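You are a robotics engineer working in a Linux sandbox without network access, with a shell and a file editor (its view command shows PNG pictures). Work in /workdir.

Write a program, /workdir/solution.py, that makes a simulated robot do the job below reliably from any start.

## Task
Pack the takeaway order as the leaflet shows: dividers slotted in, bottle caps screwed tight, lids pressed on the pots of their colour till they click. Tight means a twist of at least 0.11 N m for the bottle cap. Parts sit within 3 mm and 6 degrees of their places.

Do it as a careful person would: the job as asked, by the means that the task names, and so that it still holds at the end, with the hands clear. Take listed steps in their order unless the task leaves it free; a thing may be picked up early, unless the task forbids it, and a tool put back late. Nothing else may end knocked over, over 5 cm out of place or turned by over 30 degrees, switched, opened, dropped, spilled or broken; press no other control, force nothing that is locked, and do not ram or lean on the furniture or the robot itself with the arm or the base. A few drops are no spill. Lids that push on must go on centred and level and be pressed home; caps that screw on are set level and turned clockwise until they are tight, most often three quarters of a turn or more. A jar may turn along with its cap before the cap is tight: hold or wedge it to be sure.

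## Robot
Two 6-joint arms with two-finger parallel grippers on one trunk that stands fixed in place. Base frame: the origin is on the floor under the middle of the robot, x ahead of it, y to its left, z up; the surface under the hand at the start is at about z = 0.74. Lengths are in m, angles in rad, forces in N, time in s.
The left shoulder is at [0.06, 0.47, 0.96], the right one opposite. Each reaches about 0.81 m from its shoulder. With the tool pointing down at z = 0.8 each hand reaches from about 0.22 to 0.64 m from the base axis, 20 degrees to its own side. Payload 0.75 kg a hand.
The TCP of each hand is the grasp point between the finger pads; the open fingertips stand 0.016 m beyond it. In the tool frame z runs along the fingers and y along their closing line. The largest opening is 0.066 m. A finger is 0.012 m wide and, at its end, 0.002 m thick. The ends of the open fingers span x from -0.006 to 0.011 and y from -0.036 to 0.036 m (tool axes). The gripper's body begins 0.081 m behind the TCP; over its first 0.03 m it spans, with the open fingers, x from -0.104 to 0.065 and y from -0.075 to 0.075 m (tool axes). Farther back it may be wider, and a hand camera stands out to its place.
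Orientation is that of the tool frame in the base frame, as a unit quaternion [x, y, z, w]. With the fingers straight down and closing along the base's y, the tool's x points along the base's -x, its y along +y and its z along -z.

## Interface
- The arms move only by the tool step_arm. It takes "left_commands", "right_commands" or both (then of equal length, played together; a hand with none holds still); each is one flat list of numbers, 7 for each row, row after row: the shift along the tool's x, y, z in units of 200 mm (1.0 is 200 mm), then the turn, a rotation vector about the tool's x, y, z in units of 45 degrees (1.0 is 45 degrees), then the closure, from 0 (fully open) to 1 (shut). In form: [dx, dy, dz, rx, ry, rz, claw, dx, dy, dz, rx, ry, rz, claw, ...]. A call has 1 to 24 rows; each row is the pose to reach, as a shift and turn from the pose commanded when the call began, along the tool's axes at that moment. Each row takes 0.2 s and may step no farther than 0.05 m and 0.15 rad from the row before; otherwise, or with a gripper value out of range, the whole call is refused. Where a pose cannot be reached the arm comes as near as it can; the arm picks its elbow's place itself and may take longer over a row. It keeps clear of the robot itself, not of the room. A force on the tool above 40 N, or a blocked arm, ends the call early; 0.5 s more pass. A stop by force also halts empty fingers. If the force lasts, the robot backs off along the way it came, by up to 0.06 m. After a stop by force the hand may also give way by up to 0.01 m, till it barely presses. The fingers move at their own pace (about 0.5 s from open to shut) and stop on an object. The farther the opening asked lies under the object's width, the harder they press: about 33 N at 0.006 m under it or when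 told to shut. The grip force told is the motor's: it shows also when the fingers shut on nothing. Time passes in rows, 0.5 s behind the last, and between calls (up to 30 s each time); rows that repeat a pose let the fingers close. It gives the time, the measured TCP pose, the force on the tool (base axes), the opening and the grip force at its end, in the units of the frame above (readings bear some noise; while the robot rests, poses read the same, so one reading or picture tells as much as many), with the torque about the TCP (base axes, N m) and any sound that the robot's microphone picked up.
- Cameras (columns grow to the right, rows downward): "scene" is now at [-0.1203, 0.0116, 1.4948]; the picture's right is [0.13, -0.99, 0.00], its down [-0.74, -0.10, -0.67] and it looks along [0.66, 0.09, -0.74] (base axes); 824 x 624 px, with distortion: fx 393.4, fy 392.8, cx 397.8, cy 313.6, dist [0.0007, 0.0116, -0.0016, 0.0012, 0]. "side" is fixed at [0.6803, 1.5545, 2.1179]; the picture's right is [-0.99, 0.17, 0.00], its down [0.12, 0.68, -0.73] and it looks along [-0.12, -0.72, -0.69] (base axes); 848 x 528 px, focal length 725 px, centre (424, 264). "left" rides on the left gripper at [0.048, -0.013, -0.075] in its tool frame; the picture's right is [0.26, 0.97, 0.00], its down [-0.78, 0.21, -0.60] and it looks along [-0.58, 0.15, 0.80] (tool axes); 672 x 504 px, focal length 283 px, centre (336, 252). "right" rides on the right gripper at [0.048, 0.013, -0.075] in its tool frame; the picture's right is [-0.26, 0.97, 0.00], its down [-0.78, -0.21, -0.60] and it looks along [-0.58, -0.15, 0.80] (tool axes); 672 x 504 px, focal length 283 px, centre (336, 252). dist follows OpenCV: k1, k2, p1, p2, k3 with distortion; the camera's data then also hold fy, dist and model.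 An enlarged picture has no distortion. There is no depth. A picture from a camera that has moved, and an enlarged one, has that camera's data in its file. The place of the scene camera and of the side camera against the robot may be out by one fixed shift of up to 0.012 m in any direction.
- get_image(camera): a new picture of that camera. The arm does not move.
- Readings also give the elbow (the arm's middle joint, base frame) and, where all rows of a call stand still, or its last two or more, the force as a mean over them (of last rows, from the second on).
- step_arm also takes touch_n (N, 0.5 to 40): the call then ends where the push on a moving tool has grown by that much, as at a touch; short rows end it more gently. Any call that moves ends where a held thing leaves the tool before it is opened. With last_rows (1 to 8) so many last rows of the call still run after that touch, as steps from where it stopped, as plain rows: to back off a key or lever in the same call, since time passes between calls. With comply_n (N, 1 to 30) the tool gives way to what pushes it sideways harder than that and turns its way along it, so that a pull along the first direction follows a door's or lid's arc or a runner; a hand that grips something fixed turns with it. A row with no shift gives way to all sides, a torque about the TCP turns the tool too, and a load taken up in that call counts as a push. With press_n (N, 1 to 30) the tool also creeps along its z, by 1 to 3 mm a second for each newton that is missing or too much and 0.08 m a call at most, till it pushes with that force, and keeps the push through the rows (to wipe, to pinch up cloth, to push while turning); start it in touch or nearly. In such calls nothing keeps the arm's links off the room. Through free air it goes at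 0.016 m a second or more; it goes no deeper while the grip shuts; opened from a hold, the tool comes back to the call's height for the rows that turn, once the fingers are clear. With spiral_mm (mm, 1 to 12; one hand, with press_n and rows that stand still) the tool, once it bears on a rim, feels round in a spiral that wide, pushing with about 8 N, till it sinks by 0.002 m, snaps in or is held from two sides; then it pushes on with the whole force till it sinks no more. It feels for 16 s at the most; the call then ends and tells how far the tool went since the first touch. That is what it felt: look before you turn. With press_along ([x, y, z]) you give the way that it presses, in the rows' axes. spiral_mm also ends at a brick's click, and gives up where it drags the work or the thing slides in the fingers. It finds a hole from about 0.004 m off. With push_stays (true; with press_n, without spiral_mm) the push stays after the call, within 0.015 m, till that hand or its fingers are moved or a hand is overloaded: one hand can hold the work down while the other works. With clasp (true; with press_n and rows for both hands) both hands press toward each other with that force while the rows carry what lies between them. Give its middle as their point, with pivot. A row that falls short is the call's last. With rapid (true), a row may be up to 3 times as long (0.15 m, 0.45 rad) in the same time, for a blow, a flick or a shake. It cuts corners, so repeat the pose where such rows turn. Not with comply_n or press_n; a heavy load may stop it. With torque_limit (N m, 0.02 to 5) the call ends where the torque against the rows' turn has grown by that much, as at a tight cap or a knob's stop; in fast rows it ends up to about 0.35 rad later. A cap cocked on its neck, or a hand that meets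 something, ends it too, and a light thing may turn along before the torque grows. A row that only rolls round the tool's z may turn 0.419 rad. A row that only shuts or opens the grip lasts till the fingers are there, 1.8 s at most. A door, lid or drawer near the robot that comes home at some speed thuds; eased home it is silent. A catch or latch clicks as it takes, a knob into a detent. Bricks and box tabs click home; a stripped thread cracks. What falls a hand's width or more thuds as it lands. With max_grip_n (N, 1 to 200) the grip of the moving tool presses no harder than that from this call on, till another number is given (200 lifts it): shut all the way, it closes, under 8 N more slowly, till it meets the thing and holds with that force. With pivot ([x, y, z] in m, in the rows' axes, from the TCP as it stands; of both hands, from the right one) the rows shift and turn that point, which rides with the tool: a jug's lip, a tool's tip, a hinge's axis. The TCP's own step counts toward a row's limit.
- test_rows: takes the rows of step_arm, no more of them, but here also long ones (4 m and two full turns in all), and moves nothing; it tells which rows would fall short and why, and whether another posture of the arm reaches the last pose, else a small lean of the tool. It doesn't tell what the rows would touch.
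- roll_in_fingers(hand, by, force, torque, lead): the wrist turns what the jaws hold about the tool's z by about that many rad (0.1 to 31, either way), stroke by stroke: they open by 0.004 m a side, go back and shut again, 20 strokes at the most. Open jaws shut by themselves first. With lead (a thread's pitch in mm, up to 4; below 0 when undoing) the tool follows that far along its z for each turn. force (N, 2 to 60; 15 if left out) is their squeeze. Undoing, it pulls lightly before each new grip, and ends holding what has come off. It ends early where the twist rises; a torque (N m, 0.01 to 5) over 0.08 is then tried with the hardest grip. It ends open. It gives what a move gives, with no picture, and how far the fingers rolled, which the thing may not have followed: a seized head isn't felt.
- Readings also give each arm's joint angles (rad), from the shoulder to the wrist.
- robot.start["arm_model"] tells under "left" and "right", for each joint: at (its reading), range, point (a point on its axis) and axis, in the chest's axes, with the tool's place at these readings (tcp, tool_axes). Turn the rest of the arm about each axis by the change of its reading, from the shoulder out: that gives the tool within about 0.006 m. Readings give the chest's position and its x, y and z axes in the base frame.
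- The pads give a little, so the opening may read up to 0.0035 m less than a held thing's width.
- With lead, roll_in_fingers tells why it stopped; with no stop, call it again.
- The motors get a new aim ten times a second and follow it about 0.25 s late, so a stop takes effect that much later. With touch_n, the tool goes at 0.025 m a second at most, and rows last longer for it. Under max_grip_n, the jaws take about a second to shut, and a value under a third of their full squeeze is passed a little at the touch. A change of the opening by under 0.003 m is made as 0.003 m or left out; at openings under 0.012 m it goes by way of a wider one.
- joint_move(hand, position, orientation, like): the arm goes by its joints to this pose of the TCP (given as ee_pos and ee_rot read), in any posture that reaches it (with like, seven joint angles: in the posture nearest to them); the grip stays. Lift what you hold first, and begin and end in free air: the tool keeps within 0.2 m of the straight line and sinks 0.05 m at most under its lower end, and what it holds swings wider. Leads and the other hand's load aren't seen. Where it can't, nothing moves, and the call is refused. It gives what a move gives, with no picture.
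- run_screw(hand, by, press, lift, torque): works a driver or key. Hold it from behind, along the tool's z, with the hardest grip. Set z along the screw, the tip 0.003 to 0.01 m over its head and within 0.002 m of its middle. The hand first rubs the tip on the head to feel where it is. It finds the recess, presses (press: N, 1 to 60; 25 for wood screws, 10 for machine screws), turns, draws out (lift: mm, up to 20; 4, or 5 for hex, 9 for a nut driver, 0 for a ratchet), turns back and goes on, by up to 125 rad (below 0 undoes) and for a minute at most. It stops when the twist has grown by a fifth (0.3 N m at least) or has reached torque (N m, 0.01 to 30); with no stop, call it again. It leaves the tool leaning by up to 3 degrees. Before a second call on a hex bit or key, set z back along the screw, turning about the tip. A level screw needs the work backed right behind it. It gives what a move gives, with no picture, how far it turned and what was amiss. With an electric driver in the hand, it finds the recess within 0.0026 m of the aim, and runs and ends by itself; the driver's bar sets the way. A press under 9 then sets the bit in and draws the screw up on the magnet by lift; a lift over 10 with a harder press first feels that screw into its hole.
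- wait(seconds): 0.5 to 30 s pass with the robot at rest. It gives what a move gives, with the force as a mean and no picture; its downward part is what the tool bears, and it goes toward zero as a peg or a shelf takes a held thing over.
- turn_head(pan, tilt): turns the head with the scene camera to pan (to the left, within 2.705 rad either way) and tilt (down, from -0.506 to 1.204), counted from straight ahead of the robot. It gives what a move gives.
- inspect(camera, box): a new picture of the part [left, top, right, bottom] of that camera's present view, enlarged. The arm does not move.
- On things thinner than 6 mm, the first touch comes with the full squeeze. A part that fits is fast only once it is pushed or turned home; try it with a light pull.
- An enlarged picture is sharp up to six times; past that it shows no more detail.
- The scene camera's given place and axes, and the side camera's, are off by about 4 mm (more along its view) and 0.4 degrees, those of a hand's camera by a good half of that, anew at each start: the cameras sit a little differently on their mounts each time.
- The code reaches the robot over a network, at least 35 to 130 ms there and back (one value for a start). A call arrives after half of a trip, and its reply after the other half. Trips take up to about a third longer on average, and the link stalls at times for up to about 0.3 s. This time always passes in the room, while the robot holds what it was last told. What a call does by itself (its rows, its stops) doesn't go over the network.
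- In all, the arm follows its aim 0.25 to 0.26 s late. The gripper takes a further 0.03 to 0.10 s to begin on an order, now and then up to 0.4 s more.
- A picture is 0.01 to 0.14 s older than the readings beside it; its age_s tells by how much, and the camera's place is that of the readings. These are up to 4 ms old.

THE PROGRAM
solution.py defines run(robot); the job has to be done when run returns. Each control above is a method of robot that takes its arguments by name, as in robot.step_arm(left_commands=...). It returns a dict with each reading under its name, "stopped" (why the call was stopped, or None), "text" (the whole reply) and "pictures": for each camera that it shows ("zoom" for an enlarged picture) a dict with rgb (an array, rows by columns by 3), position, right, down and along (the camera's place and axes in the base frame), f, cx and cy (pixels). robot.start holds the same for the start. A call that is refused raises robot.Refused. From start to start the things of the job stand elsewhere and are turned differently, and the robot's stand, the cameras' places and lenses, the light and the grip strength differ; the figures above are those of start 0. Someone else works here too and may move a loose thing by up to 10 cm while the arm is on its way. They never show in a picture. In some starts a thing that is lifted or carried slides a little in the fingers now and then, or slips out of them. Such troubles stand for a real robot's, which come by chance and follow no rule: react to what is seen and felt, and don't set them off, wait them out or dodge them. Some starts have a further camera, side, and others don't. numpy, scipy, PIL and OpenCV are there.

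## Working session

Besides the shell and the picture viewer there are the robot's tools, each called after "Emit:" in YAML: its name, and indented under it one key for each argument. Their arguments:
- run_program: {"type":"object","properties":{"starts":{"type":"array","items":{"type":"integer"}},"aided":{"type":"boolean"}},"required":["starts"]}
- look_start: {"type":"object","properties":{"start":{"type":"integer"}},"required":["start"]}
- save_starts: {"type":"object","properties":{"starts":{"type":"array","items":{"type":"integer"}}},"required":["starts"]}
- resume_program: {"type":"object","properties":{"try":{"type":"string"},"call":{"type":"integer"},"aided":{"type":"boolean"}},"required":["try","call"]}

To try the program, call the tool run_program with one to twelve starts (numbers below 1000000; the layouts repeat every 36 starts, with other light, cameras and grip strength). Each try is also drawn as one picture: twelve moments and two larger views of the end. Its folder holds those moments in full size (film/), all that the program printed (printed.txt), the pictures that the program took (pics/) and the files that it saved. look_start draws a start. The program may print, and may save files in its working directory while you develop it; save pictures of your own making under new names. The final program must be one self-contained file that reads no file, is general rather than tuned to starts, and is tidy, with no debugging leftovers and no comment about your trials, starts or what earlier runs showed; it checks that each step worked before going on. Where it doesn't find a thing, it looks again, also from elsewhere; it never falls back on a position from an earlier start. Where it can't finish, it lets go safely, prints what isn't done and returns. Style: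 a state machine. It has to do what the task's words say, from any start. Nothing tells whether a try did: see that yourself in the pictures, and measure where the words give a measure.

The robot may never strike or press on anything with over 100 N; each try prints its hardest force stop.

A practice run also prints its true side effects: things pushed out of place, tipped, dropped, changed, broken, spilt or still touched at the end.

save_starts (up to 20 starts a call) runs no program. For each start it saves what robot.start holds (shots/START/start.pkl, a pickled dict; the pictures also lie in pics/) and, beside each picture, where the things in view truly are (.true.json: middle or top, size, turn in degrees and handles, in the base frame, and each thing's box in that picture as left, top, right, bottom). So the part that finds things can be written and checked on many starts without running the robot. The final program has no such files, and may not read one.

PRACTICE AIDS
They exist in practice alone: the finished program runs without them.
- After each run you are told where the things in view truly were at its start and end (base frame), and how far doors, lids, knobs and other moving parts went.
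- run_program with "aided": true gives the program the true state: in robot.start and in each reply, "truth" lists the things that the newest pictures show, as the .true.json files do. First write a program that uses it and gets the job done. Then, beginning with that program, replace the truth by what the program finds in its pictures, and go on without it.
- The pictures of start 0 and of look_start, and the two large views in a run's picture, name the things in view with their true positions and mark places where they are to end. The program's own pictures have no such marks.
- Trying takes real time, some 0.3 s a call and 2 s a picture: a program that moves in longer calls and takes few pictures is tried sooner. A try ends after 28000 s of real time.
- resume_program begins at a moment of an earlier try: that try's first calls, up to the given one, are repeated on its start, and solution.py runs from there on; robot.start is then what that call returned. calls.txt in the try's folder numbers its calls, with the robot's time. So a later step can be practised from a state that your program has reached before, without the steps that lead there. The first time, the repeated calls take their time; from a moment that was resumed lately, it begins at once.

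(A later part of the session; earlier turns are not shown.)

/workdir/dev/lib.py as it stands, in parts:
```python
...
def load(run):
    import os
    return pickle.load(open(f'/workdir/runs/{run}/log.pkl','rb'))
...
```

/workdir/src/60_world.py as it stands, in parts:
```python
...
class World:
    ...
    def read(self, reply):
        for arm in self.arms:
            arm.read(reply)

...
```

```bash
cd /workdir && cat dev/lib.py dev/rec.py dev/x_survey.py dev/x_cal.py dev/build.sh dev/truth.py; cat /tmp/p1.py /tmp/t1.py; ls; ls tries 2>/dev/null | tail -20
```

```text
"""Loads the source modules into one namespace, plus drawing helpers."""
import glob, sys, pickle, json, time
from PIL import Image
for _f in sorted(glob.glob('/workdir/src/[0-9]*.py')): exec(compile(open(_f).read(),_f,'exec'))
np.set_printoptions(precision=4, suppress=True, linewidth=200)
def cam_of(pic):
    R=np.stack([pic['right'],pic['down'],pic['along']],1); u,_,v=np.linalg.svd(R)
    return pose(u@v,pic['position'])
def draw_edges(im,view,edges,k=1,col=None):
    off=edges.offsets(view,1.5) if len(edges) else []
    for p,o in zip(edges.pixels,off):
        c=col or ((0,255,0) if abs(o)<0.9 else (255,0,255))
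        cv2.circle(im,(int((p[0]*k-.5)*16),int((p[1]*k-.5)*16)),int(11*max(1,k*0.7)),c,-1,cv2.LINE_AA,4)
    return im
def sheet(ims,fn='/tmp/a.png',Wd=2040):
    x=y=h=0; S=Image.new('RGB',(Wd,6000))
    for i in ims:
        if x+i.shape[1]>Wd: x=0;y+=h;h=0
        S.paste(Image.fromarray(i),(x,y)); x+=i.shape[1]+4; h=max(h,i.shape[0]+4)
    S.crop((0,0,Wd,y+h)).save(fn)
def label(im,t,y=14,c=(255,255,0)):
    cv2.putText(im,str(t),(3,y),0,0.45,(0,0,0),3); cv2.putText(im,str(t),(3,y),0,0.45,c,1); return im
def plot(series,W=1000,H=230,title='',x=None):
    im=np.full((H,W,3),255,'u1'); lo=min(np.nanmin(s) for s in series); hi=max(np.nanmax(s) for s in series)+1e-9
    for k,s in enumerate(series):
        xs=np.arange(len(s)) if x is None else np.asarray(x); xs=(xs-xs.min())/(np.ptp(xs)+1e-9)
        p=np.c_[60+xs*(W-70),H-8-(np.asarray(s)-lo)/(hi-lo)*(H-16)].astype('i4'); c=[(200,0,0),(0,0,220),(0,150,0),(200,130,0)][k%4]
        if x is None: cv2.polylines(im,[p],False,c,1,cv2.LINE_AA)
        for u in p: cv2.circle(im,tuple(map(int,u)),2,c,-1)
    for t in np.linspace(lo,hi,5): cv2.putText(im,'%.3g'%t,(0,int(H-4-(t-lo)/(hi-lo)*(H-16))),0,0.4,(0,0,0))
    if x is not None: title+=' x %.3g..%.3g'%(np.min(x),np.max(x))
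    cv2.putText(im,title,(70,14),0,0.45,(0,0,0)); return im
def unpack(r):
    r=dict(r)
    if r.get('pictures'): r['pictures']={k:{**p,'rgb':cv2.imdecode(np.frombuffer(p['rgb'],'u1'),1)} for k,p in r['pictures'].items()}
    return r
def load(run):
    import os
    return pickle.load(open(f'/workdir/runs/{run}/log.pkl','rb'))
def qread(r,name):
    side=SIDES[name]; q=np.delete(r[name+'_joint angles'],2); _,_,tool,axes,points=link_poses(side,q); J=np.cross(axes,tool[:3,3]-points).T
    return q+J.T@np.linalg.solve(J@J.T+0.01*np.eye(3),r[name+'_ee_pos']-shoulder(side)-tool[:3,3])
KIND={'takeaway carrier':'carrier','ayran bottle':'bottle','relish pot':'red pot','mustard pot':'yellow pot','herb dip pot':'green pot','wrapped toast':'toast','bottle cap':'cap','red pot lid':'red lid','green pot lid':'green lid','yellow pot lid':'yellow lid'}
class Replay:
    """Feeds logged pictures to a World."""
    def __init__(s,run):
        s.L=load(run)['log']; s.start=unpack(s.L[0][2]); s.w=World(s); s.w.photograph=lambda c,a=None: s.pic; s.i=0
    def steps(s):
        for s.i,(m,k,r) in enumerate(s.L):
            if s.i==0: continue
            if 'left_ee_pos' in r: s.w.read(r)
            if m in('inspect','get_image'):
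                s.pic=list(unpack(r)['pictures'].values())[0]; s.truth=r.get('truth')
                yield (s.w.scene if k['camera']=='scene' else s.w.arms[k['camera']=='right'].camera),(None if m=='get_image' else 1)
def overlay(w,cam,view,pic,k=1):
    im=cv2.resize(pic['rgb'],None,fx=k,fy=k,interpolation=cv2.INTER_CUBIC) if k!=1 else pic['rgb'].copy()
    for t in w.things:
        if t.known:
            e=Edges(view,w.group(cam,[t]),inv(cam.pose)@t.pose); draw_edges(im,view,e,k)
    return im
def vs_truth(w,truth):
    out=[]
    for t in truth:
        kind=KIND.get(t['name'],t['name']); c=[x for x in w.things if x.kind==kind and x.known]
        if not c: out.append((kind,None)); continue
        d=[carry(x.pose,[0,0,x.shape.size[2]/2])-t['centre'] for x in c]; j=int(np.argmin([norm(e) for e in d]))
        out.append((kind,np.r_[d[j]*1000,0 if c[j].shape.round else wrap(yaw_of(c[j].pose)-t['yaw']*DEG,np.pi)/DEG]))
    return out
def seed(w,truth,sig=0.4):
    for t in truth:
        kind=KIND.get(t['name'],t['name']); x=[x for x in w.things if x.kind==kind and not x.known][0]
        x.reset(None,upright([*t['centre'][:2],t['foot_top_z'][0]],0 if x.shape.round else t['yaw']*DEG),sigmas(sig,0.5 if 'div' in kind else 0.1,1 if 'div' in kind else 0.1,0.3)); x.found=True


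# ---- development harness
import pickle, time
np.set_printoptions(precision=4, suppress=True, linewidth=200)
class Recorder:
    def __init__(s, robot):
        s.robot=robot; s.start=robot.start; s.Refused=robot.Refused; s.log=[('start',{},s.pack(robot.start))]; s.truth=robot.start.get('truth'); s.n=0; s.spent=0
    def pack(s,r):
        r=dict(r)
        if r.get('pictures'): r['pictures']={k:{**p,'rgb':cv2.imencode('.png',p['rgb'],[cv2.IMWRITE_PNG_COMPRESSION,1])[1].tobytes()} for k,p in r['pictures'].items()}
        return r
    def __getattr__(s,name):
        f=getattr(s.robot,name)
        def call(**kw):
            t=time.time(); r=f(**kw); s.spent+=time.time()-t; s.n+=1; s.log.append((name,kw,s.pack(r)))
            if 'truth' in r: s.truth=r['truth']
            return r
        return call
    def save(s,**extra):
        pickle.dump(dict(log=s.log,**extra),open('log.pkl','wb'))
def watch_pose(arm,target,at):
    d=np.asarray(target)-at; return pose(pointing(np.arctan2(d[1],d[0]),np.arctan2(np.hypot(*d[:2]),-d[2])-22*DEG),at)
def run(robot):
    t0=time.time(); robot=Recorder(robot); w=World(robot); notes=[]
    for a in w.arms: a.go([watch_pose(a,[0.43,0.08,0.76],np.array([0.25,0.48*a.side,1.10]))])
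    w.look(w.scene,box((200,800),(-600,820),(740,860)))
    for y0,y1 in ((-0.22,0.38),(-0.62,-0.1),(0.26,0.84)):
        w.look(w.scene,box((200,800),(y0*1000,y1*1000),(740,800)))
    for a in w.arms:
        w.look(a.camera)
        w.look(a.camera,box((280,600),(-100,260),(740,780)))
    print([t.kind for t in w.things if not t.known])
    robot.save()
def watch_pose(arm,target,at):
    d=np.asarray(target)-at; return pose(pointing(np.arctan2(d[1],d[0]),np.arctan2(np.hypot(*d[:2]),-d[2])-22*DEG),at)
def run(robot):
    robot=Recorder(robot); w=World(robot); rng=np.random.default_rng(1)
    park=lambda a: watch_pose(a,[0.43,0.08,0.76],np.array([0.25,0.48*a.side,1.10]))
    for a in w.arms: a.go([park(a)])
    w.photograph(w.scene,box((200,800),(-600,820),(740,860)))
    for y0,y1 in ((-0.22,0.38),(-0.62,-0.1),(0.26,0.84)):
        w.photograph(w.scene,box((200,800),(y0*1000,y1*1000),(740,800)))
    for a in w.arms:
        w.photograph(a.camera)
        P=[]
        while len(P)<20:
            p=np.array([rng.uniform(.27,.5),rng.uniform(-.1,.55)*a.side,rng.uniform(.92,.99)])
            d=p-shoulder(a.side); h=np.arctan2(d[1],d[0])+rng.uniform(-1.5,1.5)
            T=pose(pointing(h,rng.uniform(-.3,.6)),p)
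            C=T@a.camera.local; aim=C[:3,3]+C[:3,2]*(TABLE-C[2,3])/C[2,2]
            if a.reaches(T,0.08) and .3<aim[0]<.65 and -.3<aim[1]<.55: P.append(T)
        cur=a.pose
        while P:
            j=int(np.argmin([norm(a.joints_for(T)-a.reading) for T in P])); T=P.pop(j)
            a.go([T]); w.photograph(a.camera)
        if a.side<0:
            a.go([pose(pointing(.6,.1),[.4,-.1,.95])])
            def st(x,n=1): return robot.step_arm(right_commands=[*(np.array(x)/200),0,0,0,0]*n)
            for k in range(6): st([0,0,0])
            for k in range(10): st([20*(-1)**k,0,0],2)
            for ax in range(3):
                for k in range(16): st(np.eye(3)[ax]*(1 if k<10 else -1))
        else: a.go([park(a)])
    robot.save()
#!/bin/bash
# build.sh [extra files]: solution.py = src + extra
cd /workdir; cat src/[0-9]*.py "$@" > solution.py; python3 -m py_compile solution.py && wc -l solution.py
import json,glob,numpy as np
def truth(s):
    th={}
    for f in glob.glob(f'/workdir/shots/{s}/pics/*.true.json'):
        for t in json.load(open(f))['things']: th[(t['name'],tuple(t['centre']))]=t
    return list(th.values())
exec(open('/workdir/dev/lib.py').read())
exec(open('/workdir/dev/truth.py').read())
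print(len(FINGER_POINTS),len(PALM_POINTS))
class Fake:
    def __init__(s,n): s.start=pickle.load(open(f'/workdir/shots/{n}/start.pkl','rb'))
ORDER=[('long divider',0,0,0),('short divider',-32.5,0,90),('short divider',32.5,0,90),('toast',-117,0,90),('toast',117,0,90)]+[('bottle',x,32.5,0) for x in(-65,0,65)]+[('cap',x,32.5,0) for x in(-65,0,65)]+[(c+p,x,-32.5,0) for p in(' pot',' lid') for c,x in zip(SAUCES,(-65,0,65))]
for n in map(int,sys.argv[1:]):
    w=World(Fake(n))
    for t in w.things: t.found=False
    tr=truth(n); seed(w,tr)
    for flip in (0,np.pi):
        t0=time.time(); C=w.carrier.pose@upright((0,0,0),flip); obs=[(PLATFORM,np.eye(4)),(w.carrier.shape.body,C)]; out=[]
        for kind,x,y,yaw in ORDER:
            th=[t for t in w.things if t.kind==kind][0]; g=GRIPS[kind]; z={'cap':112,'lid':48}.get(kind[-3:],3)
            M=C@upright(np.array([x,y,z])*MM,yaw*DEG); r=[]
            for a in w.arms:
                c,h=stances(a,th,M,g.width+g.slack,obs,0.05); G,aw=g.grasps(); k=(c+aw).argmin(); r.append('%.0f@%.0f'%((c+aw)[k],lean_of(G[k]@pose(turn(0,np.pi)))/DEG) if np.isfinite(c[k]) else '-')
            out.append('/'.join(r)); obs.append((th.shape.body,M))
        print(n,'%.1fs'%(time.time()-t0),' '.join(out))
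exec(open('/workdir/dev/lib.py').read())
for run in sys.argv[1:]:
  R=Replay(run); w=R.w; ims=[]; miss=None; T=0
  for cam,around in R.steps():
    t0=time.time()
    if R.i==3 and run<'007': p=R.pic; R.pic=unpack(R.L[6][2])["pictures"]["zoom"]; w.look(cam,1); R.pic=p
    kn=[(t.known,t.position) for t in w.things]
    v=w.look(cam,around); T+=time.time()-t0
    bad=' '.join('%s:%d/%d'%(t.kind[:3]+t.kind[-1],t.fit.matched,t.fit.expected) for t in w.things if t.fit and not t.fit.good)
    m=[t.kind for t in w.things if not t.known]; mv=[t.kind for t,(k,p) in zip(w.things,kn) if k and t.known and norm(t.position-p)>.012]
    if bad or m!=miss or mv or not any(t.fit for t in w.things): print(R.i,cam.name[0],bad,m if m!=miss else '','MOVED %s'%mv if mv else '','' if any(t.fit for t in w.things) else 'NOLOCK',end='| ')
    miss=m
  E=np.array([d for k,d in vs_truth(w,R.start['truth']) if d is not None]); print('\n',run,'%.0fs'%T,'mean',E.mean(0).round(1),'max dev',np.abs(E-E.mean(0)).max(0).round(1))
__pycache__
dev
pics
runs
shots
solution.py
src
start0
```

View /workdir/start0/pics/000_scene.png

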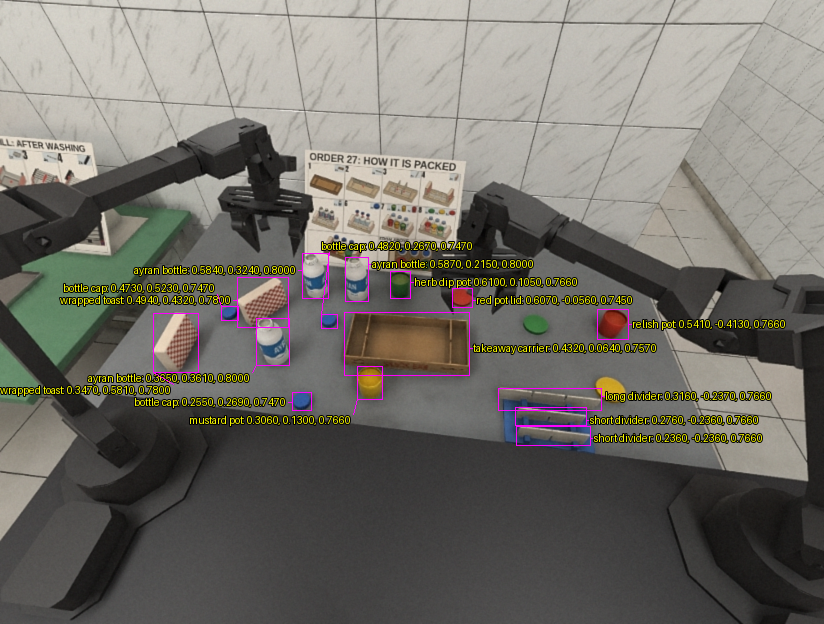

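```bash
cd /workdir && ls runs runs/008_start1 && cat runs/008_start1/calls.txt | head -8 && python3 - <<'E'
exec(open('/workdir/dev/lib.py').read())
L=load('008_start1')['log']
for t in L[0][2]['truth'][:3]: print(t)
print([k for k in L[1][2]]); print(L[1][2]['text'])
E
```

```text
runs:
002_start0
003_start0
004_start0
005_start0
006_start0
006_start1
006_start2
006_start3
007_start5
008_start1
008_start12
008_start13
008_start2
008_start3
008_start4

runs/008_start1:
calls.txt
film
film.png
log.pkl
pics
printed.txt
solution.py
1 3.0 s step_arm
2 6.0 s step_arm
3 6.0 s inspect
4 6.2 s inspect
5 6.3 s inspect
6 6.4 s inspect
7 6.5 s get_image
8 8.9 s step_arm
{'name': 'takeaway carrier', 'centre': [0.436, 0.111, 0.757], 'size': [0.276, 0.133, 0.034], 'yaw': 68.0, 'tilt': 0, 'foot_top_z': [0.74, 0.774]}
{'name': 'long divider', 'centre': [0.457, -0.25, 0.766], 'size': [0.198, 0.003, 0.038], 'yaw': -81.0, 'tilt': 0, 'foot_top_z': [0.747, 0.785]}
{'name': 'short divider', 'centre': [0.377, -0.262, 0.766], 'size': [0.126, 0.003, 0.038], 'yaw': -81.0, 'tilt': 0, 'foot_top_z': [0.747, 0.785]}
['stopped', 'text', 'clock', 'left_ee_pos', 'left_ee_rot', 'left_contact_force', 'left_ft_torque', 'left_grip_width', 'left_grip_force', 'left_joint angles', 'left_elbow', 'right_ee_pos', 'right_ee_rot', 'right_contact_force', 'right_ft_torque', 'right_grip_width', 'right_grip_force', 'right_joint angles', 'right_elbow', "left joints allow a turn about the tool's z of", 'chest position', 'chest axes', 'head pan, tilt', 'truth', 'pictures']
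clock: 3.0
left_ee_pos: [0.2477, 0.4803, 1.0977]
left_ee_rot: [0.523, 0.81, -0.141, 0.225]
left_contact_force: [1.3, 0.3, -5.7]
left_ft_torque: [0.21, -0.09, 0.14]
left_grip_width: 0.066
left_grip_force: 0.0
left_joint angles: [-0.62, -0.606, 0.0, 2.08, 0.536, 1.745, -1.693]
left_elbow: [-0.0389, 0.399, 1.2409]
right_ee_pos: [0.3323, -0.1178, 1.0058]
right_ee_rot: [-0.003, 1.0, -0.006, -0.004]
right_contact_force: [3.7, 3.4, 2.6]
right_ft_torque: [-0.1, 0.25, 0.02]
right_grip_width: 0.066
right_grip_force: 0.1
right_joint angles: [0.913, 0.312, 0.0, 1.33, 0.0, 1.513, 0.908]
right_elbow: [0.151, -0.352, 1.2269]
left joints allow a turn about the tool's z of: [1.222, -4.712]
chest position: [-0.0001, 0.0003, 0.9601]
chest axes: [[1.0, 0.0, 0.0], [0.0, 1.0, 0.0], [0.0, 0.0, 1.0]]
head pan, tilt: [0.033, 0.805]
```

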